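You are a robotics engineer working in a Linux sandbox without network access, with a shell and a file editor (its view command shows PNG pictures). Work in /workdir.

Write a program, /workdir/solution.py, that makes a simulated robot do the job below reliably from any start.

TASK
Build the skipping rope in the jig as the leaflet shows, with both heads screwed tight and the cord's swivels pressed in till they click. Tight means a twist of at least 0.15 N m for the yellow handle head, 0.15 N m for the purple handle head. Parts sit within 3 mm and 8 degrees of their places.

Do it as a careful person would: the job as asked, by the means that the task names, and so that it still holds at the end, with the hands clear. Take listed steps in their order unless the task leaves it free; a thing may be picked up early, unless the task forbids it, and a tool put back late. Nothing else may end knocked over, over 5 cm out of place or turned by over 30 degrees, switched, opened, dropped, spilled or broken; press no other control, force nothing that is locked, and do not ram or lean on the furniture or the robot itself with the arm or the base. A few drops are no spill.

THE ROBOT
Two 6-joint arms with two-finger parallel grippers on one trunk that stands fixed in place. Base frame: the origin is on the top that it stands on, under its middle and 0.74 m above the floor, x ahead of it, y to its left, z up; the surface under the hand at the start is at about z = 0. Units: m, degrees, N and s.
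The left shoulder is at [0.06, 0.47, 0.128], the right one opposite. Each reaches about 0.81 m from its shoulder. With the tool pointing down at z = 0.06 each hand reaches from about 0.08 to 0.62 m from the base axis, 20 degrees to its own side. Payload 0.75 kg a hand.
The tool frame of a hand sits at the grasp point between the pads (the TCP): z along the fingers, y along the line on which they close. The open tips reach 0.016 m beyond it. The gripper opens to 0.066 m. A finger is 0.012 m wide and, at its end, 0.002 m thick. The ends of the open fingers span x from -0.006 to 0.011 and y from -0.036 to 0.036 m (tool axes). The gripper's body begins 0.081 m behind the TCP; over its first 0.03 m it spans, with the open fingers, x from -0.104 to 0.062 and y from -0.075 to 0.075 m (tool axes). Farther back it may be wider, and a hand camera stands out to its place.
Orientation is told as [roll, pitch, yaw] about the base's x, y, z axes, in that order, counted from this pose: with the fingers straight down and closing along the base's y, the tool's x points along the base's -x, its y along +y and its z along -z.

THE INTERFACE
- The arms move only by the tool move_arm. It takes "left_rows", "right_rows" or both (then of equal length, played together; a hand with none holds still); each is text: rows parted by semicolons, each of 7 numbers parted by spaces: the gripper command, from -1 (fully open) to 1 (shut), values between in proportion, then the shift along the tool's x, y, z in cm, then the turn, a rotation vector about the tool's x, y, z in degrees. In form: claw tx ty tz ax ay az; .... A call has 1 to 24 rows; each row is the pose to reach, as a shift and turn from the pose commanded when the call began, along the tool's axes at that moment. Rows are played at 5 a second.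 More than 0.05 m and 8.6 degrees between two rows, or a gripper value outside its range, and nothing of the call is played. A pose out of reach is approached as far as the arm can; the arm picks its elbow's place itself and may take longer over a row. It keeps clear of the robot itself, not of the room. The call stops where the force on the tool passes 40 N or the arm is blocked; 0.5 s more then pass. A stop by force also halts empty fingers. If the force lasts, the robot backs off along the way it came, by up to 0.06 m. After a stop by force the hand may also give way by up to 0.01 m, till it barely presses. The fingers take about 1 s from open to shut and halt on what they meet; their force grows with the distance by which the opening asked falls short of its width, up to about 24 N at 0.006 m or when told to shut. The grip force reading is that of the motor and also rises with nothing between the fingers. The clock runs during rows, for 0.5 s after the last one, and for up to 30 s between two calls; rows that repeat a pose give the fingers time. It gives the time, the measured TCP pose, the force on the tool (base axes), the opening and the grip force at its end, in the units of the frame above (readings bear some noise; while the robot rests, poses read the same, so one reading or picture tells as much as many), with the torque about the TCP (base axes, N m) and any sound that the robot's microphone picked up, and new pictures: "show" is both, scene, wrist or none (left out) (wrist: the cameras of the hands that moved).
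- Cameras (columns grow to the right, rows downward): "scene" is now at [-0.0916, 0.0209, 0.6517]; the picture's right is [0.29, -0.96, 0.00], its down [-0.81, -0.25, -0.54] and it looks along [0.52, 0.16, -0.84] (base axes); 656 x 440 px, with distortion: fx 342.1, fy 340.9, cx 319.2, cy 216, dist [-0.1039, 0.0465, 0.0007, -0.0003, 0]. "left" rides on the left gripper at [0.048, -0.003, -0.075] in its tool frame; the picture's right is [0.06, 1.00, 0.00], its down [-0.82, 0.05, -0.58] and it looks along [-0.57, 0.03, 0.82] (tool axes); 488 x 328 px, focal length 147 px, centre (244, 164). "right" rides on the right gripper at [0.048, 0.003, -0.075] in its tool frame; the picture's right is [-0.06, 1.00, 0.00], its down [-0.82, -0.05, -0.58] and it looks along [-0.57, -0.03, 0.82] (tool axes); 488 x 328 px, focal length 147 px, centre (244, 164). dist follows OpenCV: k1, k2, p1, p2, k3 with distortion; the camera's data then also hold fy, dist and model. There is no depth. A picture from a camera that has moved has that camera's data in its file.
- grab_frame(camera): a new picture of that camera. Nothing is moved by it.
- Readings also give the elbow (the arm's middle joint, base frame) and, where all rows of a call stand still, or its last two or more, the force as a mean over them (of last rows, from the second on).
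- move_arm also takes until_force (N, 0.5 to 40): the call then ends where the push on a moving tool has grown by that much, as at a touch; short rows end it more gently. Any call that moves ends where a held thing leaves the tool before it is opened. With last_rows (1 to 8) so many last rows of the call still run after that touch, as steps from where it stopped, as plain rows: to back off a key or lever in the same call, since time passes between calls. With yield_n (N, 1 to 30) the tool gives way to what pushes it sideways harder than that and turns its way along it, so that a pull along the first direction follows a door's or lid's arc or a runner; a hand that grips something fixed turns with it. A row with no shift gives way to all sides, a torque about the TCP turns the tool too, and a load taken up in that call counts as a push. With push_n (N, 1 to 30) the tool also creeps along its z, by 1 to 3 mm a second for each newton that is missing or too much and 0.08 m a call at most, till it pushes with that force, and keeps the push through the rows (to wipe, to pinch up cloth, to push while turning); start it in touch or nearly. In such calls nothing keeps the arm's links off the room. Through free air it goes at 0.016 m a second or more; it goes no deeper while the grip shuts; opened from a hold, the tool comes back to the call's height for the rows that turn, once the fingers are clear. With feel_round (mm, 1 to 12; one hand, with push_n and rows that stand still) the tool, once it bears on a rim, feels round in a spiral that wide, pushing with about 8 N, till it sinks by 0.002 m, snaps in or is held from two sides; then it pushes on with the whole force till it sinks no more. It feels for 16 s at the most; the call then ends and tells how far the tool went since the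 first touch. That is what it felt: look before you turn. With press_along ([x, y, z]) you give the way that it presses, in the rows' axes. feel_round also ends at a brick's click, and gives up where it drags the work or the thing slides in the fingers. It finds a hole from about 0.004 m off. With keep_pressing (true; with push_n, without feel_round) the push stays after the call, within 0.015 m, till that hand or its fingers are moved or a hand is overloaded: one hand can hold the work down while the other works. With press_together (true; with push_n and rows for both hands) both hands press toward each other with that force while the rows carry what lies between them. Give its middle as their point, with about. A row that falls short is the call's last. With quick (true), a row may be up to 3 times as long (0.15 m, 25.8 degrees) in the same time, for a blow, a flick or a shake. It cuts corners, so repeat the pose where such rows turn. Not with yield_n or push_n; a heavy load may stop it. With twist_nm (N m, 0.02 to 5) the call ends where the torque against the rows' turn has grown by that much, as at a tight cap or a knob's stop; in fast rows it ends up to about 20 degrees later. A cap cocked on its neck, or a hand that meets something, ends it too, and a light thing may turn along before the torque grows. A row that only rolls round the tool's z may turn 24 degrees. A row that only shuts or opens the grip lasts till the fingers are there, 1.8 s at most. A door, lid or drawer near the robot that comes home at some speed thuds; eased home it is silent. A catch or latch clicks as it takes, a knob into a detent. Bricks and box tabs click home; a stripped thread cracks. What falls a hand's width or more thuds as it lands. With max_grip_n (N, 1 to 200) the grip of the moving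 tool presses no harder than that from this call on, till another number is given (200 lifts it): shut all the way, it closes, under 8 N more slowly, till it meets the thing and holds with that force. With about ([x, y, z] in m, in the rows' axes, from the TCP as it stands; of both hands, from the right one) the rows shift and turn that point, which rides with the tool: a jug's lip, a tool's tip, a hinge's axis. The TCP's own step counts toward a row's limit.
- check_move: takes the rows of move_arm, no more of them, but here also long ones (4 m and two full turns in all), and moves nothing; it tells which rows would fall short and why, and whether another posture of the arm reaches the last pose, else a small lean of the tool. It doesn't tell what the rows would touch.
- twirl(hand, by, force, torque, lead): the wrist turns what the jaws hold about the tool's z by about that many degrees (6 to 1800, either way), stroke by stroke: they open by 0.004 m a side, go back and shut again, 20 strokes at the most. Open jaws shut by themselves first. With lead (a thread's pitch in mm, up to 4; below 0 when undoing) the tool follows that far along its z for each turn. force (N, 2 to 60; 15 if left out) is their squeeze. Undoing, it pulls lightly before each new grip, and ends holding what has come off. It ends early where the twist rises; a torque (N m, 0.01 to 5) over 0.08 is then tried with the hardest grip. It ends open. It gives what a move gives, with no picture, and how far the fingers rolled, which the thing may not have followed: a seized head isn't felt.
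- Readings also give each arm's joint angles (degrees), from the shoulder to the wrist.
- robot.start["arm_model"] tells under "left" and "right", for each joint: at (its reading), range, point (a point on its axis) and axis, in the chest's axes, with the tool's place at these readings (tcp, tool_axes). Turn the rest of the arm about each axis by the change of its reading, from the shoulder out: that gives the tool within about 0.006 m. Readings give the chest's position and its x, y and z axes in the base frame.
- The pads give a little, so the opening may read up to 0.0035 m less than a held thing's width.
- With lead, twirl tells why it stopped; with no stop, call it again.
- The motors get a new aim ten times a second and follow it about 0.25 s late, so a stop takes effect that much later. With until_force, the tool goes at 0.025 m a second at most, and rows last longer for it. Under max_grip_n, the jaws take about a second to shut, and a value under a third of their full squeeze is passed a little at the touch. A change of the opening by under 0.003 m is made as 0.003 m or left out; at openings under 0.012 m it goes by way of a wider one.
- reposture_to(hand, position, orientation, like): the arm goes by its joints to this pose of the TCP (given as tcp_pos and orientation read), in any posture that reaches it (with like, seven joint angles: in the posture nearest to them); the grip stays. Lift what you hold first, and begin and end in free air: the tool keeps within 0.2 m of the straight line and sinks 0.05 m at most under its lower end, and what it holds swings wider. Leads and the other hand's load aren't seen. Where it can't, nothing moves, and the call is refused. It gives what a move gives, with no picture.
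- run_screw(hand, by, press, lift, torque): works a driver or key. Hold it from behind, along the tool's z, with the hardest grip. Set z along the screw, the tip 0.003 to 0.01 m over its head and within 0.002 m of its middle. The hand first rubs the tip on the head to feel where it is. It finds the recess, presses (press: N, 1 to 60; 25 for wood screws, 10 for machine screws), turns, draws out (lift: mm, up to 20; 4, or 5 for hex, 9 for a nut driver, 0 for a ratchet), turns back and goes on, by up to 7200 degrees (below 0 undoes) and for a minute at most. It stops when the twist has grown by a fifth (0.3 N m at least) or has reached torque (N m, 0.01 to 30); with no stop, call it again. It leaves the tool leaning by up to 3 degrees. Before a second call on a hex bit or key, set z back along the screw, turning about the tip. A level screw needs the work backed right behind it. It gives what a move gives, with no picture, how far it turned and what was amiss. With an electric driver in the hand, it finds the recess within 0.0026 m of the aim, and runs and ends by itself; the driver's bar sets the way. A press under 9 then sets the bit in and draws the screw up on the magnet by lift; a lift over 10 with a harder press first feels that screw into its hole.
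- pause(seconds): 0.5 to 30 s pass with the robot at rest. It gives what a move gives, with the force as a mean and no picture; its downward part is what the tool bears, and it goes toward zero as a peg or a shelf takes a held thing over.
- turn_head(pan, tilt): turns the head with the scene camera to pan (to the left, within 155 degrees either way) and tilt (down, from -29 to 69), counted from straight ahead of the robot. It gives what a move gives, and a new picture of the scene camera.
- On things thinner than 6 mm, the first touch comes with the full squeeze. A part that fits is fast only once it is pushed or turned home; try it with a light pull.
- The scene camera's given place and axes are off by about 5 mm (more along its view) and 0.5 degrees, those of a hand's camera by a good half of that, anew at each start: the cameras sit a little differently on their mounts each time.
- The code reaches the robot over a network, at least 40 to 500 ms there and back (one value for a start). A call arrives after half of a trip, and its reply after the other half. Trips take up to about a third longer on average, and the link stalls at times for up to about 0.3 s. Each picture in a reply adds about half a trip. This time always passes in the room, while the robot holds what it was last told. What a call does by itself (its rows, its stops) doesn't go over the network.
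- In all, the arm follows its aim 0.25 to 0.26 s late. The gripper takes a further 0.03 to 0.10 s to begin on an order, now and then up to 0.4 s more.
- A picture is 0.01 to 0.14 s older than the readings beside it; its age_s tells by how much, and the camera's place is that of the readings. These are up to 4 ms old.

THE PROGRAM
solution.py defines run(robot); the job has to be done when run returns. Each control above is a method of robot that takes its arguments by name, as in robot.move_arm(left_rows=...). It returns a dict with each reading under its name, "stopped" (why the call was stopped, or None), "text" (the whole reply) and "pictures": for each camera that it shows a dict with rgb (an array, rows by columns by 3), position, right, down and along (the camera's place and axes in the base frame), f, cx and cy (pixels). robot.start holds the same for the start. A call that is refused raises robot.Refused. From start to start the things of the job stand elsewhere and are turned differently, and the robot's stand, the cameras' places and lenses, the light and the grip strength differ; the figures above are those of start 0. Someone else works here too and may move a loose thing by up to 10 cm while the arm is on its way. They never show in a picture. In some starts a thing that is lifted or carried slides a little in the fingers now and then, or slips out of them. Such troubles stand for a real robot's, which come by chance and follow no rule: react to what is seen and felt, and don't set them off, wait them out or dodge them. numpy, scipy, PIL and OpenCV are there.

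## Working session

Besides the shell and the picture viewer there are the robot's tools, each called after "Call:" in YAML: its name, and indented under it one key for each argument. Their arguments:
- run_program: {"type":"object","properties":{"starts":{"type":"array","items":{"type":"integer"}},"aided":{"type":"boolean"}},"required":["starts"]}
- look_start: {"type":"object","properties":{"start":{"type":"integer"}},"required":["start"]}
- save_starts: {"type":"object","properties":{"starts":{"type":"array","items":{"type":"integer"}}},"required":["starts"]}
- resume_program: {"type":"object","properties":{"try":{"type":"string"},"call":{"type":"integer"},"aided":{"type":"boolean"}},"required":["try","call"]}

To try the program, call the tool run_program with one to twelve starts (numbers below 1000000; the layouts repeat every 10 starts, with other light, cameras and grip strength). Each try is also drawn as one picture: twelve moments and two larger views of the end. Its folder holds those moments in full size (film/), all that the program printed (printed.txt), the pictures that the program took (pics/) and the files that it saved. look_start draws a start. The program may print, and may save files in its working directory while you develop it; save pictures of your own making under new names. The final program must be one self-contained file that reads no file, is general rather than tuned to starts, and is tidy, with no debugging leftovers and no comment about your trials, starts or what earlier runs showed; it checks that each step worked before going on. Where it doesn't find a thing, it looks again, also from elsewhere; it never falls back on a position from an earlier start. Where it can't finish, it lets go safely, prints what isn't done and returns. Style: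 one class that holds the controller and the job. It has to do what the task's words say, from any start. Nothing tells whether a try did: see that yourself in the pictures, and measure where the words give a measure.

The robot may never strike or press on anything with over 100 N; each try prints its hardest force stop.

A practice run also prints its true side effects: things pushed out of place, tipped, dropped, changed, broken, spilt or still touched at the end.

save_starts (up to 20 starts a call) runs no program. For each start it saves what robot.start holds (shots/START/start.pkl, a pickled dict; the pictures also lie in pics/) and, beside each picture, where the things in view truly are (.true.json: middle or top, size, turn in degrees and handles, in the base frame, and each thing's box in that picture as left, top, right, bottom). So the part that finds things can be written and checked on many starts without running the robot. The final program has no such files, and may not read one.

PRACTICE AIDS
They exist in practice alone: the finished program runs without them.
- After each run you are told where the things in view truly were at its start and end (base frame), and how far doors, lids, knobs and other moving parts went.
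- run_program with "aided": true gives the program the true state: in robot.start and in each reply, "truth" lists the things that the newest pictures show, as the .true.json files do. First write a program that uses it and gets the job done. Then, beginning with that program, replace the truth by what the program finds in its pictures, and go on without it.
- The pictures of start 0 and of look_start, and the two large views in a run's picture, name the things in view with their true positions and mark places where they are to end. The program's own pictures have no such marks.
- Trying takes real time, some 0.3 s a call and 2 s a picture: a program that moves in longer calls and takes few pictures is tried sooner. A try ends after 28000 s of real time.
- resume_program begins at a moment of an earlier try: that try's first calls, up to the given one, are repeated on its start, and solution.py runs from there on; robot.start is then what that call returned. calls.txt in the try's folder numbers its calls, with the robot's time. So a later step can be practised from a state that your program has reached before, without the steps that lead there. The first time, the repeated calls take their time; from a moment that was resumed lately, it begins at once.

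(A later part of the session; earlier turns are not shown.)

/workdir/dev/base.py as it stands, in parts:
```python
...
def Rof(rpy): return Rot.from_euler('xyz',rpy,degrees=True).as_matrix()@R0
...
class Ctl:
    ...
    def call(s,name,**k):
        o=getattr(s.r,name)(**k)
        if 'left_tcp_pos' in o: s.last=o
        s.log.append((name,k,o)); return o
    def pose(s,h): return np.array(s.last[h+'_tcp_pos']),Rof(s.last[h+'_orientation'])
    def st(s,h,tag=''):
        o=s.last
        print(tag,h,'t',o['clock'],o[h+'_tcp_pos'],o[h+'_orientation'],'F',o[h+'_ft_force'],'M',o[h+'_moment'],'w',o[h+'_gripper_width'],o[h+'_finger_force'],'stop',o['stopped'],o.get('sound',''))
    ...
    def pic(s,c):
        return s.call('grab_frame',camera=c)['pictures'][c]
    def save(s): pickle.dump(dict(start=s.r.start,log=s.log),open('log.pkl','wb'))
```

Call:
run_program:
  starts: [8]
  aided: true

```text
start 8: the program ran to its end; ended at 39 s after 25 calls; force stops 0; side effects: none; picture: runs/003_start8/film.png
truly, at the start (base frame, m): yellow handle core middle [0.292, -0.102, 0.072], turned -92.0 degrees; purple handle core middle [0.294, -0.042, 0.072], turned -92.0 degrees; purple foam ring middle [0.195, 0.508, 0.009], turned -107.0 degrees; yellow foam ring middle [0.266, 0.476, 0.009], turned -101.0 degrees; purple foam ring middle [0.179, 0.195, 0.009], turned -50.0 degrees; yellow foam ring middle [0.217, 0.251, 0.009], turned -61.0 degrees; yellow foam ring middle [0.226, 0.305, 0.009], turned -107.0 degrees; purple foam ring middle [0.334, 0.406, 0.009], turned -89.0 degrees; yellow foam ring middle [0.291, 0.603, 0.009], turned -103.0 degrees; purple foam ring middle [0.352, 0.209, 0.009], turned -82.0 degrees; yellow foam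 ring middle [0.319, 0.533, 0.009], turned -82.0 degrees; purple foam ring middle [0.375, 0.349, 0.009], turned -68.0 degrees; skip counter middle [0.428, 0.362, 0.017], turned -85.0 degrees; yellow handle head middle [0.425, 0.303, 0.019], turned -85.0 degrees; yellow swivel middle [0.29, -0.162, 0.026], turned -92.0 degrees; purple handle head middle [0.388, 0.475, 0.019], turned -81.0 degrees
truly, at the end (base frame, m): yellow handle core middle [0.292, -0.102, 0.072], turned -92.0 degrees; purple handle core middle [0.294, -0.042, 0.072], turned -92.0 degrees; purple foam ring middle [0.195, 0.508, 0.009], turned -107.0 degrees; yellow foam ring middle [0.266, 0.476, 0.009], turned -101.0 degrees; purple foam ring middle [0.179, 0.195, 0.009], turned -50.0 degrees; yellow foam ring middle [0.217, 0.251, 0.009], turned -61.0 degrees; yellow foam ring middle [0.226, 0.305, 0.009], turned -107.0 degrees; purple foam ring middle [0.334, 0.406, 0.009], turned -89.0 degrees; yellow foam ring middle [0.291, 0.603, 0.009], turned -103.0 degrees; purple foam ring middle [0.352, 0.209, 0.009], turned -82.0 degrees; yellow foam ring middle [0.319, 0.533, 0.009], turned -82.0 degrees; purple foam ring middle [0.375, 0.349, 0.009], turned -68.0 degrees; skip counter middle [0.428, 0.362, 0.017], turned -85.0 degrees; yellow handle head middle [0.425, 0.303, 0.019], turned -85.0 degrees; yellow swivel middle [0.29, -0.162, 0.026], turned -92.0 degrees; purple handle head middle [0.388, 0.475, 0.019], turned -81.0 degrees
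03_start8 ['.link', 'solution.py', 'printed.txt', 'pics'] ['Refused', 'start']
 left t 2.4 [0.5189, 0.5796, 0.2616] [-0.2, -54.8, -0.2] F [0.4, -0.1, 0.8] M [-0.05, 0.03, -0.06] w 0.066 0.0 stop None 
 left t 4.9 [0.5233, 0.4597, 0.251] [-0.4, -54.4, 0.6] F [3.5, 0.0, 1.2] M [-0.02, 0.07, 0.01] w 0.066 0.0 stop None 
 left t 7.7 [0.5168, 0.3424, 0.2633] [1.2, -55.4, -0.7] F [-2.3, 0.9, -0.7] M [-0.09, -0.07, -0.06] w 0.066 0.1 stop None 
 left t 10.2 [0.5056, 0.3385, 0.1772] [-0.6, -55.8, 0.7] F [-1.0, 0.2, 0.7] M [0.04, 0.03, 0.02] w 0.066 0.0 stop None 
 left t 13.1 [0.5006, 0.4582, 0.1605] [1.5, -54.0, -2.0] F [2.4, -0.2, -0.7] M [0.03, 0.07, 0.03] w 0.066 0.0 stop None 
 left t 16.1 [0.4937, 0.5794, 0.1705] [-1.7, -55.2, 1.8] F [-2.4, -1.4, -0.2] M [0.05, 0.01, 0.06] w 0.066 0.1 stop None 
clock: 16.1
left_tcp_pos: [0.4937, 0.5794, 0.1705]
left_orientation: [-1.7, -55.2, 1.8]
left_ft_force: [-2.4, -1.4, -0.2]
left_moment: [0.05, 0.01, 0.06]
left_gripper_width: 0.066
left_finger_force: 0.1
left_joint angles: [-22.3, -5.5, 0.0, 125.0, 68.7, 19.8, -79.7]
left_elbow: [0.088, 0.4819, 0.4321]
right_tcp_pos: [0.3963, -0.47, 0.2599]
right_orientation: [-0.2, 0.7, 0.1]
right_ft_force: [1.0, 0.9, -0.1]
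right_moment: [0.01, 0.04, 0.0]
right_gripper_width: 0.066
right_finger_force: 0.1
right_joint angles: [0.1, -3.7, 0.0, 88.3, -0.2, 96.1, 0.0]
right_elbow: [0.0999, -0.47, 0.4311]
left joints allow a turn about the tool's z of: [90.0, -250.0]
chest position: [-0.0001, 0.0, 0.128]
chest axes: [[1.0, 0.0, 0.0], [0.0, 1.0, 0.0], [0.0, 0.0, 1.0]]
head pan, tilt: [21.1, 48.8]
taken
dict_keys(['stopped', 'text', 'taken', 'truth', 'pictures'])
 left t 19.6 [0.351, 0.4028, 0.201] [0.5, -0.6, -0.2] F [-1.7, 1.0, -2.0] M [-0.01, -0.02, 0.01] w 0.066 0.1 stop None 
 left t 22.7 [0.3408, 0.2023, 0.1496] [0.5, 0.1, 0.1] F [-2.1, 1.3, -1.3] M [0.08, 0.04, -0.03] w 0.066 0.0 stop None 
 left t 25.1 [0.3403, 0.1481, 0.0824] [0.4, 0.2, 0.2] F [-3.0, 1.6, -0.5] M [0.08, 0.04, -0.01] w 0.066 0.1 stop None 
 left t 29.0 [0.301, 0.4016, 0.2382] [-0.6, 0.7, 0.1] F [0.7, -0.4, -1.7] M [0.02, -0.07, -0.01] w 0.066 0.2 stop None 
 right t 32.6 [0.2997, -0.1202, 0.2188] [-0.4, -0.3, 0.0] F [-1.5, -2.3, -1.5] M [0.07, -0.01, 0.03] w 0.066 0.0 stop None 
 right t 35.0 [0.3031, -0.1982, 0.2158] [-0.7, 0.5, -0.3] F [2.2, 2.4, 0.9] M [-0.03, 0.06, 0.0] w 0.066 0.1 stop None 
 right t 36.9 [0.2984, -0.2098, 0.108] [0.6, -0.6, 0.4] F [-0.2, 0.4, 0.0] M [-0.08, 0.03, -0.03] w 0.066 0.1 stop None
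```

```bash
cd /workdir; ls runs/003_start8 runs/003_start8/pics; cat runs/003_start8/calls.txt | cut -c1-200 | head; cat > dev/mont.py <<'EOF'
import sys, cv2, numpy as np
# usage: mont.py out cols scale [crop x0,y0,x1,y1] [rot] files...
a=sys.argv[1:]; out=a[0]; cols=int(a[1]); sc=float(a[2]); a=a[3:]
crop=None; rot=False
if a[0]=='crop': crop=list(map(int,a[1].split(','))); a=a[2:]
if a[0]=='rot': rot=True; a=a[1:]
ims=[]
for f in a:
    im=cv2.imread(f)
    if crop: im=im[crop[1]:crop[3],crop[0]:crop[2]]
    if rot: im=im[::-1,::-1].copy()
    im=cv2.resize(im,None,fx=sc,fy=sc,interpolation=cv2.INTER_CUBIC if sc>1 else cv2.INTER_AREA)
    cv2.putText(im,f.split('/')[-1][:-4],(3,14),0,.5,(0,0,255),1)
    ims.append(im)
H=max(i.shape[0] for i in ims); W=max(i.shape[1] for i in ims)
ims=[np.pad(i,((0,H-i.shape[0]),(0,W-i.shape[1]),(0,0))) for i in ims]
while len(ims)%cols: ims.append(np.zeros_like(ims[0]))
cv2.imwrite(out,np.vstack([np.hstack(ims[i:i+cols]) for i in range(0,len(ims),cols)]))
EOF
python3 dev/mont.py v/a.png 2 1.7 rot $(ls runs/003_start8/pics/*left.png | sed -n 2,7p)
```

```text
runs/003_start8:
calls.txt
film
film.png
log.pkl
pics
printed.txt
solution.py

runs/003_start8/pics:
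000_left.json
000_left.png
000_right.json
000_right.png
000_scene.json
000_scene.png
002_left.json
002_left.png
004_left.json
004_left.png
007_left.json
007_left.png
009_left.json
009_left.png
012_left.json
012_left.png
015_left.json
015_left.png
017_left.json
017_left.png
020_left.json
020_left.png
022_left.json
022_left.png
026_right.json
026_right.png
030_right.json
030_right.png
031_scene.json
031_scene.png
1 2.4 s move_arm
2 2.9 s grab_frame
3 4.9 s move_arm
4 5.3 s grab_frame
5 7.7 s move_arm
6 8.2 s grab_frame
7 10.2 s move_arm
8 10.7 s grab_frame
9 13.1 s move_arm
10 13.6 s grab_frame
```

View /workdir/v/a.png

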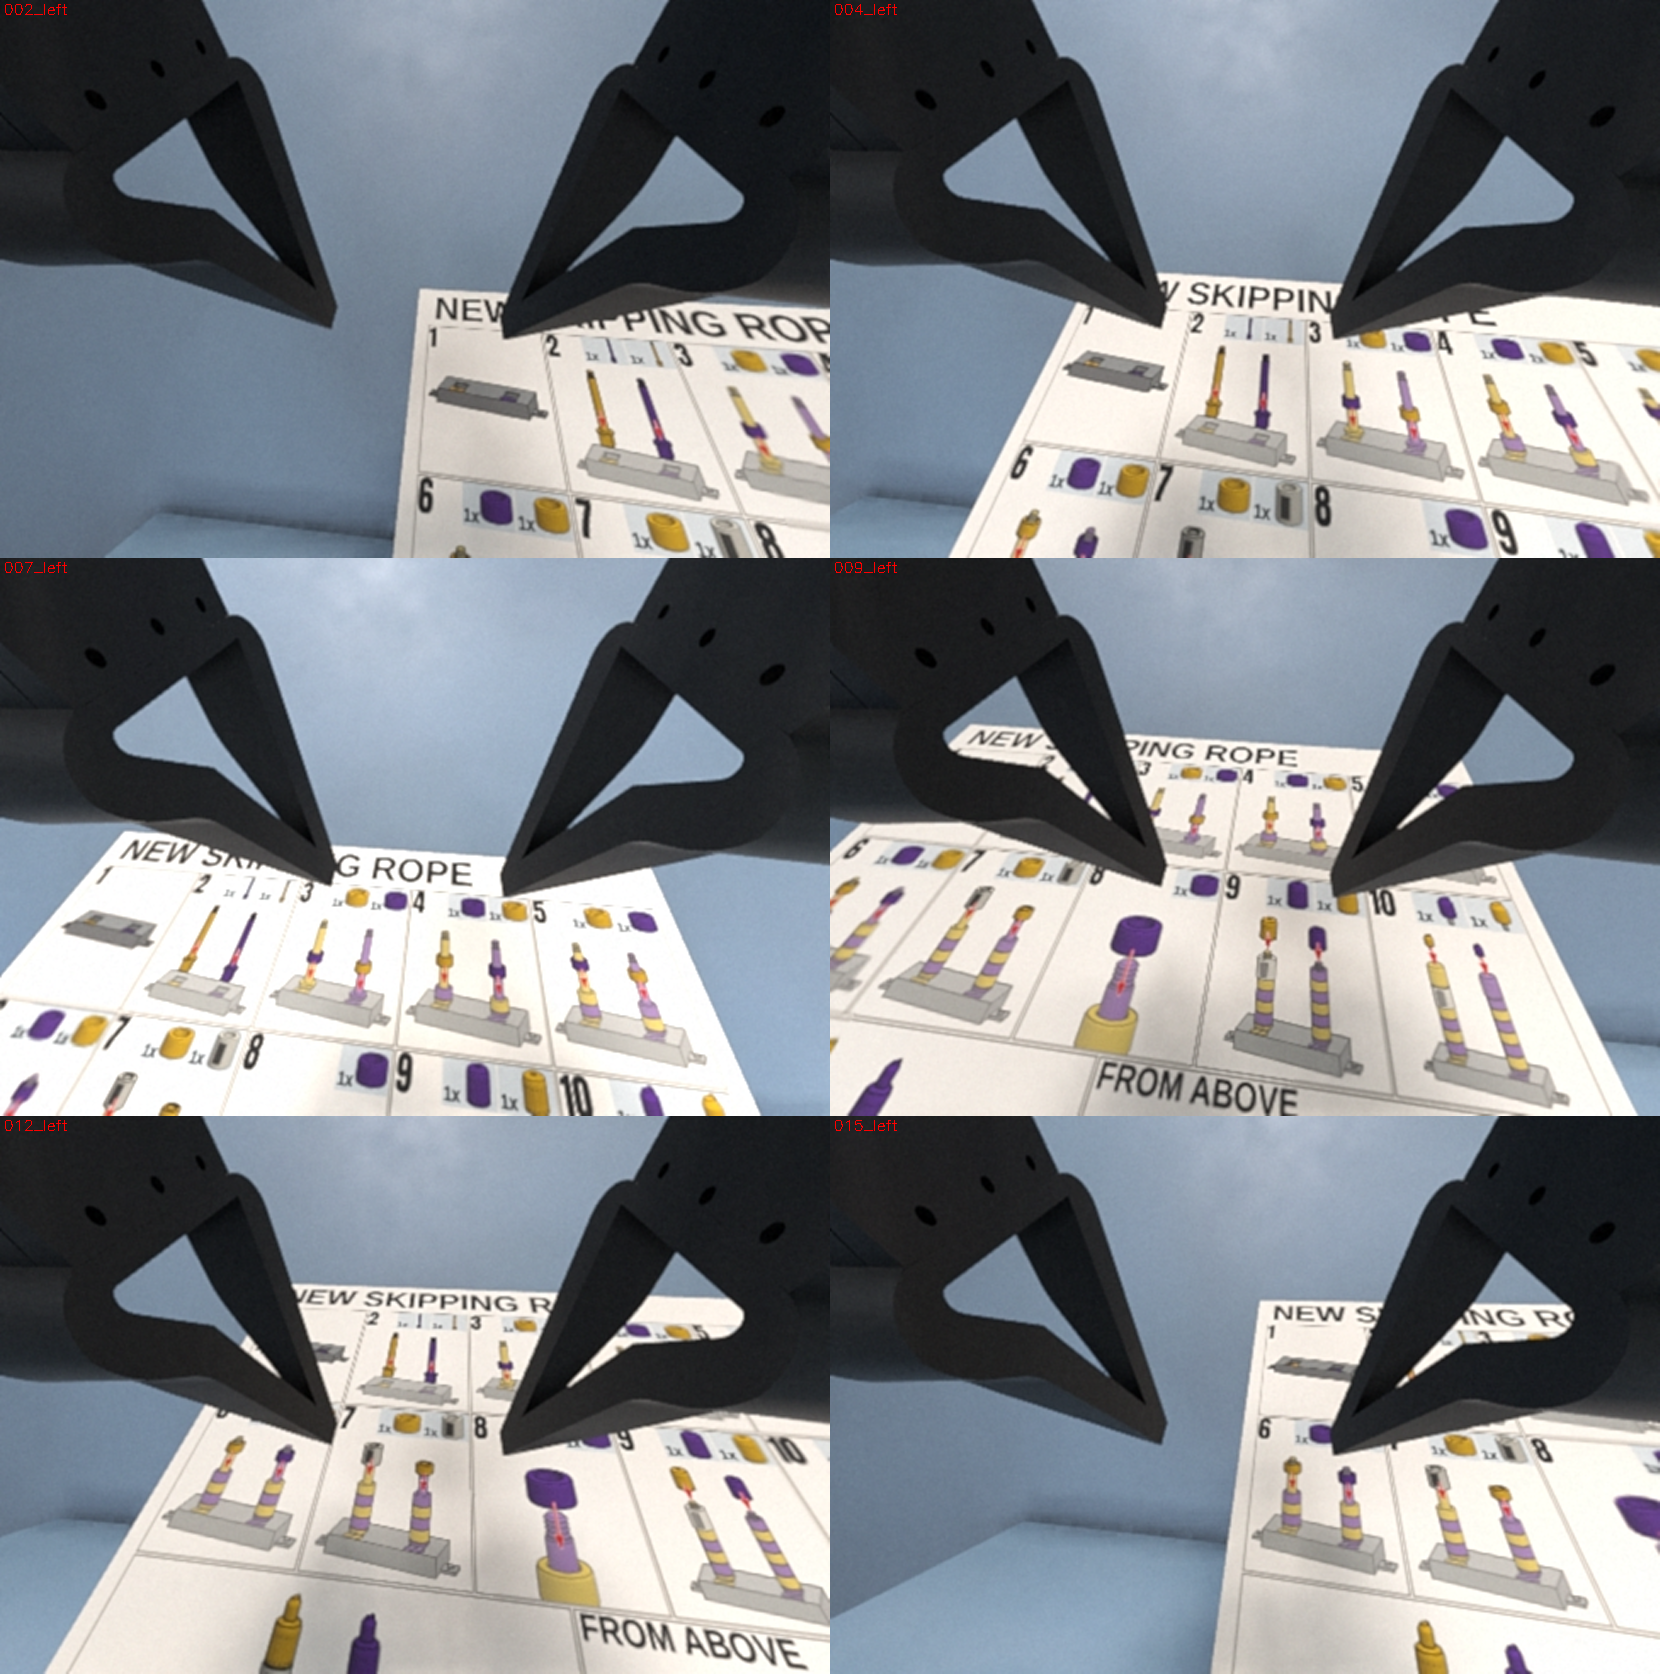

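```bash
cd /workdir; P=runs/003_start8/pics; python3 dev/mont.py v/a.png 2 2.4 crop 80,0,408,220 $P/017_left.png $P/020_left.png $P/022_left.png $P/026_right.png $P/030_right.png;  python3 dev/mont.py v/b.png 1 4 crop 40,0,440,170 rot $P/009_left.png $P/012_left.png
```

```text
(no output)
```

View /workdir/v/a.png

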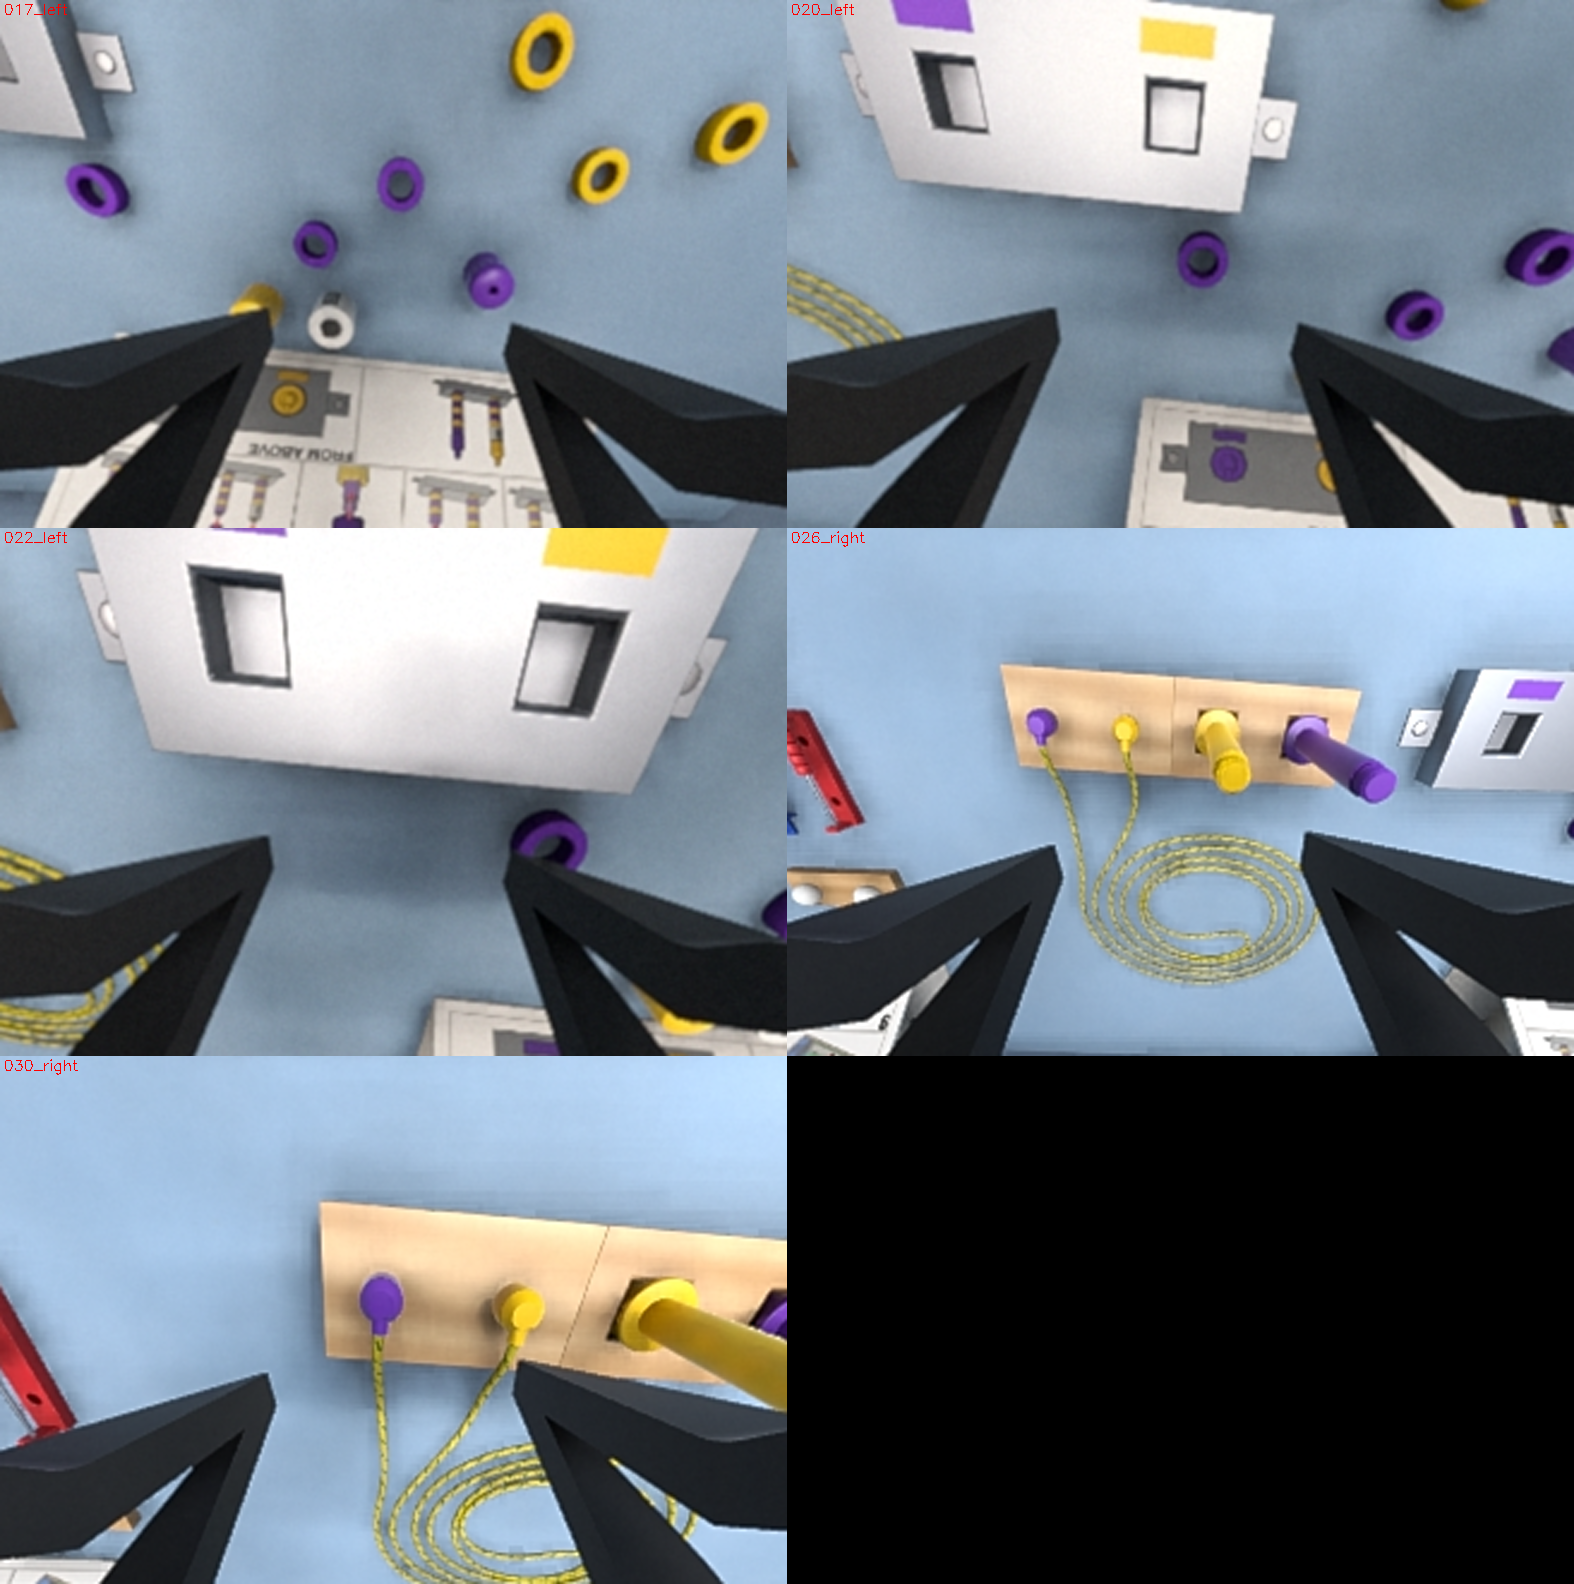

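View /workdir/v/b.png

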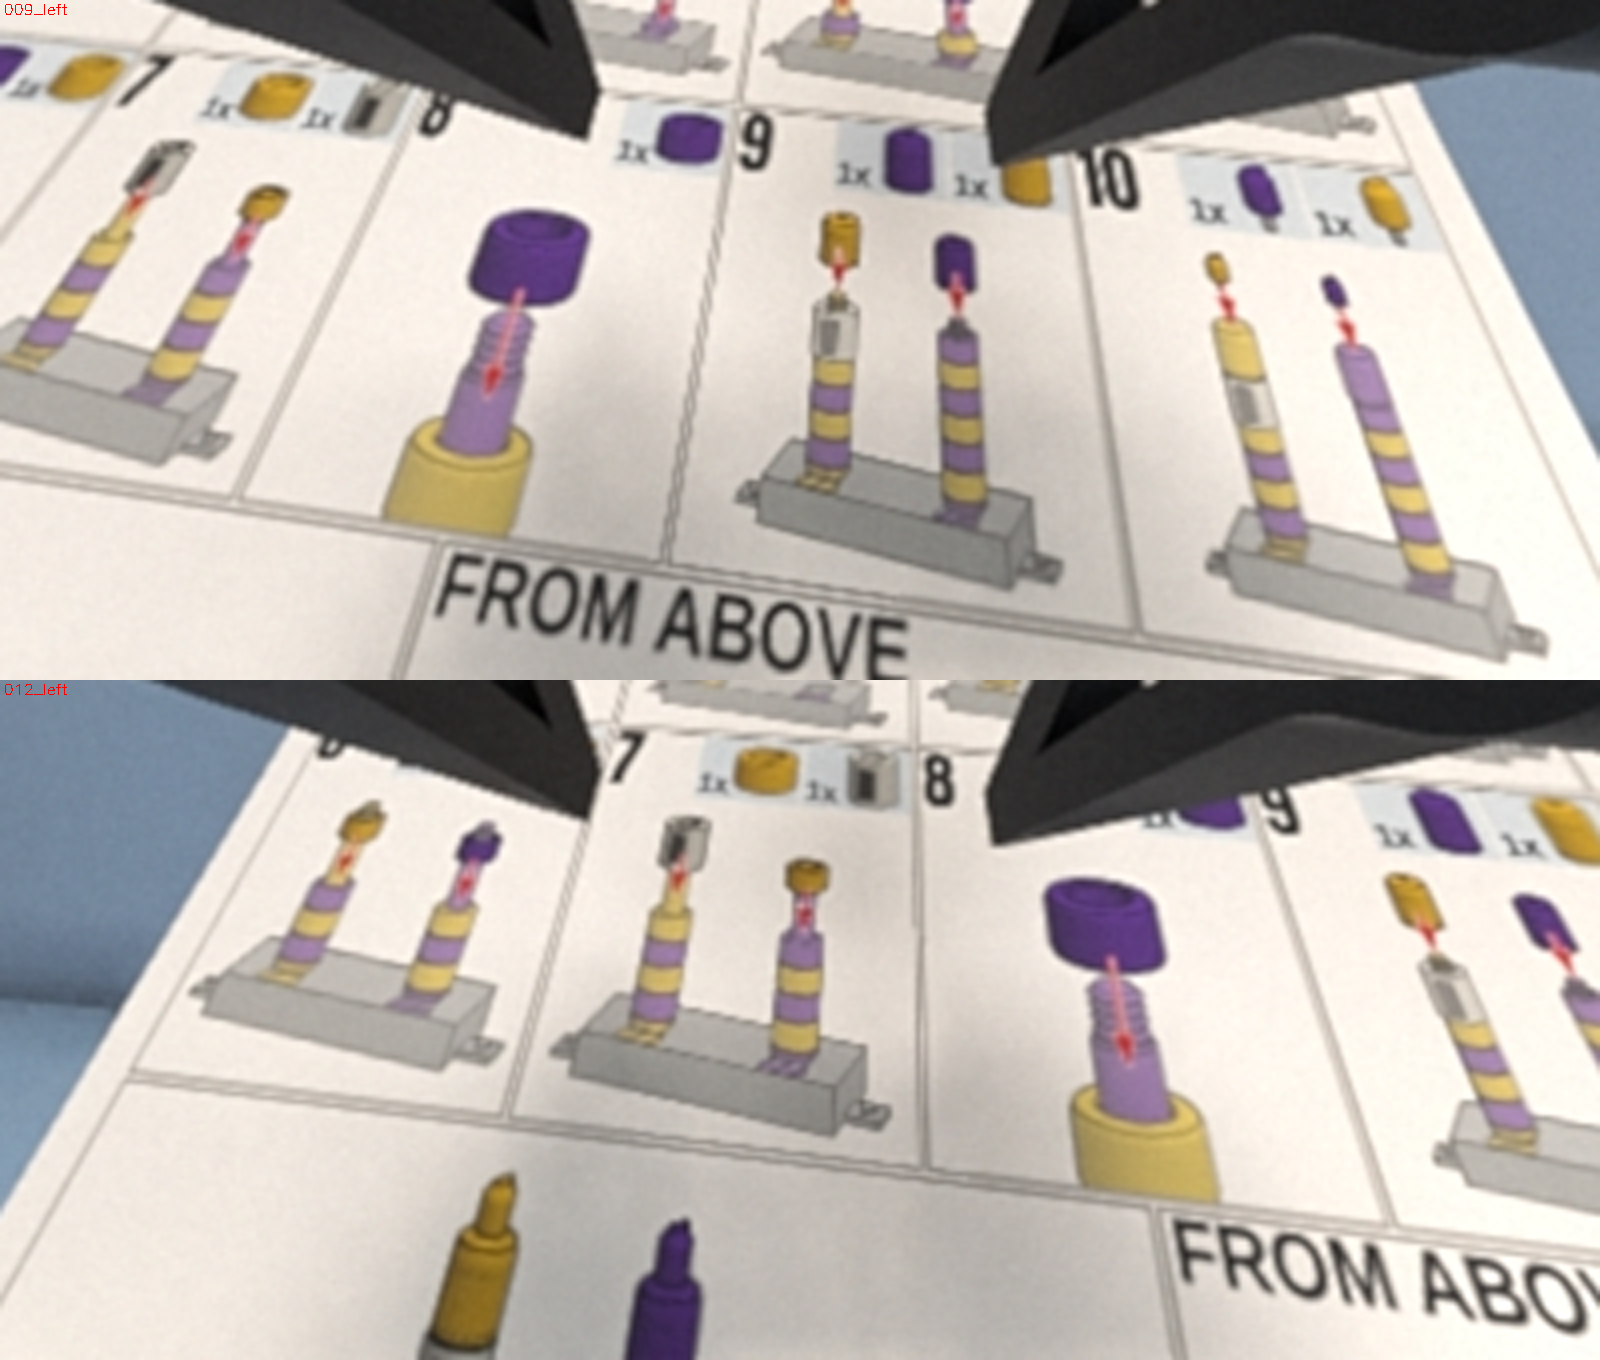

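```bash
cd /workdir; cat > dev/base2.py <<'EOF'
class Ctl2(Ctl):
    """tracks the commanded pose"""
    def __init__(s,robot):
        super().__init__(robot); s.cmd={h:s.pose(h) for h in ('left','right')}
    def path(s,h,poses,**k):
        p0,Ra=s.cmd[h]
        rows=';'.join(' '.join('%.5f'%x for x in [s.grip[h],*(Ra.T@(p-p0)*100),*Rot.from_matrix(Ra.T@R).as_rotvec(degrees=True)]) for p,R in poses)
        o=s.call('move_arm',**{h+'_rows':rows},**k)
        s.cmd[h]=poses[-1]; o['cmd']=dict(s.cmd); o['poses']=poses
        return o
    def to(s,h,p,rpy,step=.03,astep=7,hold=0,**k):
        p0,Ra=s.cmd[h]; R=Rof(rpy) if np.ndim(rpy)==1 else rpy; p=np.array(p,float)
        w=Rot.from_matrix(Ra.T@R).as_rotvec()
        n=int(max(1,np.ceil(np.linalg.norm(p-p0)/step),np.ceil(np.degrees(np.linalg.norm(w))/astep)))
        P=[(p0+(p-p0)*f,Ra@Rot.from_rotvec(w*f).as_matrix()) for f in [i/n for i in range(1,n+1)]+[1]*hold]
        for i in range(0,len(P),24):
            o=s.path(h,P[i:i+24],**k)
            if o['stopped']: print('STOP',o['stopped']); break
        return o
EOF
cat > dev/e2.py <<'EOF'
def run(robot):
    c=Ctl2(robot); rng=np.random.default_rng(0)
    try:
        for i in range(36):
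            p=[rng.uniform(.24,.40),rng.uniform(.2,.52),rng.uniform(.09,.25)]
            rpy=[rng.uniform(-15,15),rng.uniform(-15,20),rng.uniform(-70,50)]
            if i%3==0: rpy[:2]=0,0
            c.to('left',p,rpy,hold=1); c.st('left'); c.pic('left')
        c.to('left',[.34,.15,.17],[0,0,0],hold=1)
        for ax in range(3):
            for d in [1]*10+[-1]*20+[1]*10:
                p=c.cmd['left'][0].copy(); p[ax]+=d*.001
                c.to('left',p,[0,0,0]); c.st('left',str(p))
        for i in range(3):
            c.call('pause',seconds=2); c.st('left')
    finally: c.save()
EOF
cat dev/base.py dev/base2.py dev/e2.py > solution.py
```

```text
(no output)
```

Call:
run_program:
  starts: [8,0,3]
  aided: true

```text
start 8: the program ran to its end; ended at 290 s after 196 calls; force stops 0; side effects: none; picture: runs/004_start8/film.png
truly, at the start (base frame, m): yellow handle core middle [0.292, -0.102, 0.072], turned -92.0 degrees; purple handle core middle [0.294, -0.042, 0.072], turned -92.0 degrees; purple foam ring middle [0.195, 0.508, 0.009], turned -107.0 degrees; yellow foam ring middle [0.266, 0.476, 0.009], turned -101.0 degrees; purple foam ring middle [0.179, 0.195, 0.009], turned -50.0 degrees; yellow foam ring middle [0.217, 0.251, 0.009], turned -61.0 degrees; yellow foam ring middle [0.226, 0.305, 0.009], turned -107.0 degrees; purple foam ring middle [0.334, 0.406, 0.009], turned -89.0 degrees; yellow foam ring middle [0.291, 0.603, 0.009], turned -103.0 degrees; purple foam ring middle [0.352, 0.209, 0.009], turned -82.0 degrees; yellow foam ring middle [0.319, 0.533, 0.009], turned -82.0 degrees; purple foam ring middle [0.375, 0.349, 0.009], turned -68.0 degrees; skip counter middle [0.428, 0.362, 0.017],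 turned -85.0 degrees; yellow handle head middle [0.425, 0.303, 0.019], turned -85.0 degrees; yellow swivel middle [0.29, -0.162, 0.026], turned -92.0 degrees; purple handle head middle [0.388, 0.475, 0.019], turned -81.0 degrees
truly, at the end (base frame, m): yellow handle core middle [0.292, -0.102, 0.072], turned -92.0 degrees; purple handle core middle [0.294, -0.042, 0.072], turned -92.0 degrees; purple foam ring middle [0.195, 0.508, 0.009], turned -107.0 degrees; yellow foam ring middle [0.266, 0.476, 0.009], turned -101.0 degrees; purple foam ring middle [0.179, 0.195, 0.009], turned -50.0 degrees; yellow foam ring middle [0.217, 0.251, 0.009], turned -61.0 degrees; yellow foam ring middle [0.226, 0.305, 0.009], turned -107.0 degrees; purple foam ring middle [0.334, 0.406, 0.009], turned -89.0 degrees; yellow foam ring middle [0.291, 0.603, 0.009], turned -103.0 degrees; purple foam ring middle [0.352, 0.209, 0.009], turned -82.0 degrees; yellow foam ring middle [0.319, 0.533, 0.009], turned -82.0 degrees; purple foam ring middle [0.375, 0.349, 0.009], turned -68.0 degrees; skip counter middle [0.428, 0.362, 0.017], turned -85.0 degrees; yellow handle head middle [0.425, 0.303, 0.019], turned -85.0 degrees; yellow swivel middle [0.29, -0.162, 0.026], turned -92.0 degrees; purple handle head middle [0.388, 0.475, 0.019], turned -81.0 degrees
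] F [1.2, -1.3, 0.9] M [0.08, 0.0, 0.03] w 0.066 0.1 stop None 
[0.34  0.15  0.164] left t 263.9 [0.3408, 0.1498, 0.1615] [0.8, -0.1, 0.1] F [2.0, -2.4, 0.0] M [0.03, 0.05, 0.03] w 0.066 0.1 stop None 
[0.34  0.15  0.163] left t 265.1 [0.341, 0.1497, 0.1613] [0.8, -0.2, 0.1] F [1.3, -1.1, 1.6] M [0.01, 0.05, 0.01] w 0.066 0.1 stop None 
[0.34  0.15  0.162] left t 266.3 [0.3409, 0.1498, 0.1599] [0.8, -0.2, 0.1] F [0.8, -0.9, 0.7] M [0.03, 0.01, -0.02] w 0.066 0.0 stop None 
[0.34  0.15  0.161] left t 267.5 [0.3408, 0.15, 0.1585] [0.8, -0.2, 0.1] F [1.4, -1.5, 1.2] M [0.05, 0.05, 0.02] w 0.066 0.1 stop None 
[0.34 0.15 0.16] left t 268.7 [0.3408, 0.15, 0.1578] [0.8, -0.2, 0.1] F [0.6, -0.9, 1.1] M [0.06, 0.04, 0.01] w 0.066 0.0 stop None 
[0.34  0.15  0.161] left t 269.9 [0.3408, 0.1501, 0.1576] [0.8, -0.2, 0.1] F [0.3, -0.5, 1.0] M [0.01, 0.01, 0.0] w 0.066 0.2 stop None 
[0.34  0.15  0.162] left t 271.1 [0.3407, 0.1502, 0.1576] [0.8, -0.2, 0.1] F [-0.6, -0.2, -0.9] M [-0.04, -0.02, -0.03] w 0.066 0.1 stop None 
[0.34  0.15  0.163] left t 272.2 [0.3403, 0.1512, 0.158] [1.0, 0.0, 0.1] F [1.0, 0.0, -0.5] M [-0.03, -0.04, 0.0] w 0.066 0.1 stop None 
[0.34  0.15  0.164] left t 273.4 [0.3398, 0.1517, 0.1582] [1.2, 0.1, 0.1] F [-0.7, 1.9, -1.4] M [-0.07, -0.04, -0.02] w 0.066 0.0 stop None 
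[0.34  0.15  0.165] left t 274.6 [0.3399, 0.1516, 0.1584] [1.1, 0.1, 0.1] F [-0.9, 0.2, -1.4] M [-0.07, 0.0, 0.04] w 0.066 0.1 stop None 
[0.34  0.15  0.166] left t 275.7 [0.3397, 0.1517, 0.1592] [1.2, 0.2, 0.2] F [-0.9, 1.1, -1.3] M [-0.06, -0.03, 0.02] w 0.066 0.0 stop None 
[0.34  0.15  0.167] left t 277.0 [0.3395, 0.1518, 0.1595] [1.3, 0.2, 0.2] F [-1.1, -0.5, -1.8] M [-0.04, -0.05, 0.02] w 0.066 0.2 stop None 
[0.34  0.15  0.168] left t 278.1 [0.3394, 0.1518, 0.1601] [1.3, 0.2, 0.2] F [-0.9, 0.3, -1.9] M [-0.02, -0.03, 0.01] w 0.066 0.0 stop None 
[0.34  0.15  0.169] left t 279.4 [0.3396, 0.1515, 0.1613] [1.3, 0.2, 0.2] F [-1.0, 0.6, -1.3] M [-0.04, -0.01, 0.01] w 0.066 0.1 stop None 
[0.34 0.15 0.17] left t 280.6 [0.3394, 0.1518, 0.1616] [1.3, 0.3, 0.2] F [-1.0, 0.5, -0.6] M [-0.06, -0.05, 0.0] w 0.066 0.2 stop None 
 left t 283.5 [0.3396, 0.1517, 0.1626] [1.3, 0.2, 0.2] F [-0.8, -0.4, -1.9] M [-0.05, -0.03, 0.0] w 0.066 0.0 stop None 
 left t 286.4 [0.34, 0.1514, 0.1632] [1.2, 0.2, 0.2] F [0.1, 0.1, -0.9] M [-0.05, -0.03, 0.0] w 0.066 0.1 stop None 
 left t 289.4 [0.3401, 0.1514, 0.1638] [1.1, 0.1, 0.2] F [-0.2, -0.5, -1.3] M [-0.04, -0.01, 0.02] w 0.066 0.0 stop None

start 0: the program ran to its end; ended at 221 s after 196 calls; force stops 0; side effects: none; picture: runs/004_start0/film.png
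truly, at the start (base frame, m): yellow handle core middle [0.171, -0.078, 0.072], turned -57.0 degrees; purple handle core middle [0.138, -0.028, 0.072], turned -57.0 degrees; purple foam ring middle [0.187, 0.432, 0.009], turned -127.0 degrees; yellow foam ring middle [0.251, 0.513, 0.009], turned -88.0 degrees; purple foam ring middle [0.322, 0.307, 0.009], turned -94.0 degrees; yellow foam ring middle [0.387, 0.358, 0.009], turned -58.0 degrees; yellow foam ring middle [0.245, 0.424, 0.009], turned -69.0 degrees; purple foam ring middle [0.26, 0.293, 0.009], turned -86.0 degrees; yellow foam ring middle [0.323, 0.525, 0.009], turned -107.0 degrees; purple foam ring middle [0.5, 0.173, 0.009], turned -66.0 degrees; yellow foam ring middle [0.377, 0.503, 0.009], turned -112.0 degrees; purple foam ring middle [0.373, 0.421, 0.009], turned -108.0 degrees; skip counter middle [0.462, 0.349, 0.017], turned -67.0 degrees; yellow handle head middle [0.459, 0.294, 0.019], turned -94.0 degrees; yellow swivel middle [0.204, -0.128, 0.026], turned -57.0 degrees; purple handle head middle [0.455, 0.469, 0.019], turned -88.0 degrees
truly, at the end (base frame, m): yellow handle core middle [0.171, -0.078, 0.072], turned -57.0 degrees; purple handle core middle [0.138, -0.028, 0.072], turned -57.0 degrees; purple foam ring middle [0.187, 0.432, 0.009], turned -127.0 degrees; yellow foam ring middle [0.251, 0.513, 0.009], turned -88.0 degrees; purple foam ring middle [0.322, 0.307, 0.009], turned -94.0 degrees; yellow foam ring middle [0.387, 0.358, 0.009], turned -58.0 degrees; yellow foam ring middle [0.245, 0.424, 0.009], turned -69.0 degrees; purple foam ring middle [0.26, 0.293, 0.009], turned -86.0 degrees; yellow foam ring middle [0.323, 0.525, 0.009], turned -107.0 degrees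; purple foam ring middle [0.5, 0.173, 0.009], turned -66.0 degrees; yellow foam ring middle [0.377, 0.503, 0.009], turned -112.0 degrees; purple foam ring middle [0.373, 0.421, 0.009], turned -108.0 degrees; skip counter middle [0.462, 0.349, 0.017], turned -67.0 degrees; yellow handle head middle [0.459, 0.294, 0.019], turned -94.0 degrees; yellow swivel middle [0.204, -0.128, 0.026], turned -57.0 degrees; purple handle head middle [0.455, 0.469, 0.019], turned -88.0 degrees
M [0.05, 0.07, -0.01] w 0.066 0.0 stop None 
[0.34  0.15  0.164] left t 200.9 [0.3406, 0.1493, 0.1611] [0.8, -0.2, -0.2] F [1.4, -1.7, 0.8] M [0.06, 0.05, -0.01] w 0.066 0.0 stop None 
[0.34  0.15  0.163] left t 201.7 [0.3407, 0.1493, 0.161] [0.8, -0.3, -0.2] F [1.1, -1.1, 0.4] M [0.06, 0.03, 0.0] w 0.066 0.0 stop None 
[0.34  0.15  0.162] left t 202.6 [0.3411, 0.1493, 0.1605] [0.7, -0.3, -0.2] F [1.5, -1.5, 1.4] M [0.04, 0.04, 0.03] w 0.066 0.1 stop None 
[0.34  0.15  0.161] left t 203.5 [0.3412, 0.1493, 0.1602] [0.7, -0.3, -0.2] F [1.3, -1.4, 0.9] M [0.08, 0.05, 0.01] w 0.066 0.0 stop None 
[0.34 0.15 0.16] left t 204.4 [0.341, 0.1492, 0.1588] [0.7, -0.4, -0.2] F [0.4, -1.6, 1.4] M [0.06, 0.04, 0.03] w 0.066 0.0 stop None 
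[0.34  0.15  0.161] left t 205.3 [0.3409, 0.1493, 0.1587] [0.7, -0.3, -0.2] F [2.0, -0.7, 1.1] M [-0.01, 0.0, 0.02] w 0.066 0.0 stop None 
[0.34  0.15  0.162] left t 206.2 [0.3409, 0.1494, 0.1586] [0.7, -0.3, -0.2] F [1.8, -1.0, 0.1] M [-0.03, -0.05, -0.01] w 0.066 0.1 stop None 
[0.34  0.15  0.163] left t 207.1 [0.3405, 0.1499, 0.1587] [0.8, -0.2, -0.2] F [0.6, -1.0, -0.5] M [-0.05, -0.07, -0.01] w 0.066 0.2 stop None 
[0.34  0.15  0.164] left t 207.9 [0.34, 0.1504, 0.1587] [1.0, -0.1, -0.2] F [-0.2, 0.4, -0.6] M [-0.02, -0.05, -0.01] w 0.066 0.0 stop None 
[0.34  0.15  0.165] left t 208.8 [0.34, 0.1504, 0.1589] [1.0, -0.1, -0.2] F [-0.5, 1.0, -0.9] M [-0.06, -0.07, -0.02] w 0.066 0.2 stop None 
[0.34  0.15  0.166] left t 209.7 [0.3396, 0.1509, 0.1591] [1.1, 0.0, -0.2] F [-0.7, 0.2, -0.3] M [0.01, -0.04, 0.0] w 0.066 0.0 stop None 
[0.34  0.15  0.167] left t 210.6 [0.3393, 0.1514, 0.1593] [1.2, 0.1, -0.1] F [-0.9, 1.4, -0.9] M [-0.05, -0.02, 0.01] w 0.066 0.0 stop None 
[0.34  0.15  0.168] left t 211.5 [0.3389, 0.1518, 0.1595] [1.4, 0.2, -0.1] F [-0.2, 0.7, -0.9] M [-0.07, -0.04, -0.01] w 0.066 0.0 stop None 
[0.34  0.15  0.169] left t 212.4 [0.339, 0.1517, 0.1613] [1.4, 0.2, -0.1] F [-2.3, 0.9, -1.3] M [-0.03, -0.04, 0.0] w 0.066 0.0 stop None 
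[0.34 0.15 0.17] left t 213.2 [0.3393, 0.1515, 0.162] [1.3, 0.2, -0.1] F [-1.8, 1.7, -0.9] M [-0.03, -0.03, -0.01] w 0.066 0.1 stop None 
 left t 215.9 [0.3395, 0.1511, 0.1628] [1.2, 0.1, -0.1] F [1.0, 0.3, -0.3] M [-0.04, 0.0, 0.0] w 0.066 0.1 stop None 
 left t 218.6 [0.3395, 0.151, 0.1634] [1.2, 0.1, -0.1] F [0.0, 0.3, -0.3] M [-0.02, -0.08, 0.0] w 0.066 0.0 stop None 
 left t 221.3 [0.3396, 0.1509, 0.1638] [1.1, 0.0, -0.1] F [-0.3, 0.3, -0.8] M [-0.02, -0.05, -0.01] w 0.066 0.0 stop None

start 3: the program ran to its end; ended at 218 s after 196 calls; force stops 0; side effects: none; picture: runs/004_start3/film.png
truly, at the start (base frame, m): yellow handle core middle [0.289, -0.131, 0.072], turned -94.0 degrees; purple handle core middle [0.294, -0.071, 0.072], turned -94.0 degrees; purple foam ring middle [0.283, 0.486, 0.009], turned -87.0 degrees; yellow foam ring middle [0.361, 0.574, 0.009], turned -87.0 degrees; purple foam ring middle [0.234, 0.233, 0.009], turned -109.0 degrees; yellow foam ring middle [0.276, 0.305, 0.009], turned -66.0 degrees; yellow foam ring middle [0.356, 0.361, 0.009], turned -98.0 degrees; purple foam ring middle [0.238, 0.376, 0.009], turned -76.0 degrees; yellow foam ring middle [0.19, 0.574, 0.009], turned -84.0 degrees; purple foam ring middle [0.339, 0.293, 0.009], turned -101.0 degrees; yellow foam ring middle [0.384, 0.466, 0.009], turned -56.0 degrees; purple foam ring middle [0.326, 0.428, 0.009], turned -57.0 degrees; skip counter middle [0.446, 0.398, 0.017], turned -61.0 degrees; yellow handle head middle [0.455, 0.221, 0.019], turned -115.0 degrees; yellow swivel middle [0.285, -0.191, 0.026], turned -94.0 degrees; purple handle head middle [0.451, 0.505, 0.019], turned -64.0 degrees
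truly, at the end (base frame, m): yellow handle core middle [0.289, -0.131, 0.072], turned -94.0 degrees; purple handle core middle [0.294, -0.071, 0.072], turned -94.0 degrees; purple foam ring middle [0.283, 0.486, 0.009], turned -87.0 degrees; yellow foam ring middle [0.361, 0.574, 0.009], turned -87.0 degrees; purple foam ring middle [0.234, 0.233, 0.009], turned -109.0 degrees; yellow foam ring middle [0.276, 0.305, 0.009], turned -66.0 degrees; yellow foam ring middle [0.356, 0.361, 0.009], turned -98.0 degrees; purple foam ring middle [0.238, 0.376, 0.009], turned -76.0 degrees; yellow foam ring middle [0.19, 0.574, 0.009], turned -84.0 degrees; purple foam ring middle [0.339, 0.293, 0.009], turned -101.0 degrees; yellow foam ring middle [0.384, 0.466, 0.009], turned -56.0 degrees; purple foam ring middle [0.326, 0.428, 0.009], turned -57.0 degrees; skip counter middle [0.446, 0.398, 0.017], turned -61.0 degrees; yellow handle head middle [0.455, 0.221, 0.019], turned -115.0 degrees; yellow swivel middle [0.285, -0.191, 0.026], turned -94.0 degrees; purple handle head middle [0.451, 0.505, 0.019], turned -64.0 degrees
, 0.05, -0.01] w 0.0659 0.0 stop None 
[0.34  0.15  0.164] left t 197.2 [0.3408, 0.1495, 0.1611] [0.8, 0.1, 0.1] F [0.7, -0.5, 0.8] M [0.08, 0.07, -0.03] w 0.0659 0.0 stop None 
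[0.34  0.15  0.163] left t 198.1 [0.3411, 0.1491, 0.1611] [0.7, 0.0, 0.1] F [1.1, -0.9, 1.4] M [0.07, 0.07, 0.02] w 0.0659 0.0 stop None 
[0.34  0.15  0.162] left t 199.0 [0.341, 0.1491, 0.1601] [0.7, 0.0, 0.1] F [0.8, -1.1, 1.4] M [0.09, 0.05, 0.03] w 0.0659 0.2 stop None 
[0.34  0.15  0.161] left t 199.9 [0.3406, 0.1496, 0.1584] [0.7, 0.1, 0.1] F [1.6, -1.6, 0.8] M [0.07, 0.05, 0.0] w 0.0659 0.1 stop None 
[0.34 0.15 0.16] left t 200.8 [0.3406, 0.1496, 0.1583] [0.7, 0.1, 0.1] F [1.2, -0.9, 1.3] M [0.04, 0.09, -0.01] w 0.0659 0.0 stop None 
[0.34  0.15  0.161] left t 201.7 [0.3406, 0.1496, 0.1582] [0.7, 0.1, 0.1] F [0.9, 0.0, -0.2] M [-0.01, -0.03, -0.02] w 0.0659 0.0 stop None 
[0.34  0.15  0.162] left t 202.5 [0.3406, 0.1497, 0.1583] [0.7, 0.1, 0.1] F [-0.1, -0.5, -0.2] M [-0.03, -0.01, 0.02] w 0.0659 0.1 stop None 
[0.34  0.15  0.163] left t 203.5 [0.3404, 0.1499, 0.1583] [0.8, 0.1, 0.1] F [-0.1, 0.7, -1.1] M [-0.06, -0.03, -0.01] w 0.0659 0.0 stop None 
[0.34  0.15  0.164] left t 204.3 [0.3403, 0.1503, 0.1585] [0.9, 0.2, 0.1] F [-0.4, 0.3, -1.0] M [-0.05, -0.05, 0.03] w 0.0659 0.1 stop None 
[0.34  0.15  0.165] left t 205.2 [0.3402, 0.1504, 0.1587] [0.9, 0.2, 0.1] F [-0.3, 0.5, -0.7] M [-0.06, -0.06, -0.03] w 0.0659 0.0 stop None 
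[0.34  0.15  0.166] left t 206.2 [0.3399, 0.1508, 0.1589] [1.0, 0.3, 0.1] F [-0.7, 0.6, -1.3] M [-0.02, -0.06, -0.02] w 0.0659 0.0 stop None 
[0.34  0.15  0.167] left t 207.0 [0.3396, 0.1512, 0.1592] [1.1, 0.4, 0.1] F [-1.0, 0.1, -2.3] M [0.0, -0.08, 0.03] w 0.0659 0.1 stop None 
[0.34  0.15  0.168] left t 207.9 [0.3397, 0.151, 0.1609] [1.1, 0.4, 0.1] F [0.1, 1.1, -2.0] M [-0.03, -0.04, 0.04] w 0.0659 0.1 stop None 
[0.34  0.15  0.169] left t 208.7 [0.3395, 0.1511, 0.1612] [1.1, 0.4, 0.1] F [-0.2, 2.2, -2.2] M [-0.09, -0.05, -0.01] w 0.0659 0.1 stop None 
[0.34 0.15 0.17] left t 209.6 [0.34, 0.1506, 0.1633] [1.1, 0.4, 0.1] F [-0.7, 0.7, -1.1] M [-0.08, -0.08, -0.03] w 0.0659 0.2 stop None 
 left t 212.2 [0.3401, 0.1503, 0.1638] [1.0, 0.3, 0.1] F [-0.4, -0.7, -0.8] M [-0.01, -0.03, 0.01] w 0.0659 0.1 stop None 
 left t 214.9 [0.3403, 0.1502, 0.1642] [0.9, 0.3, 0.1] F [-0.2, 0.1, -0.7] M [-0.04, -0.04, 0.01] w 0.0659 0.1 stop None 
 left t 217.6 [0.3403, 0.1502, 0.1649] [0.9, 0.2, 0.1] F [0.4, 0.7, -0.2] M [-0.01, -0.03, -0.01] w 0.0659 0.1 stop None
```

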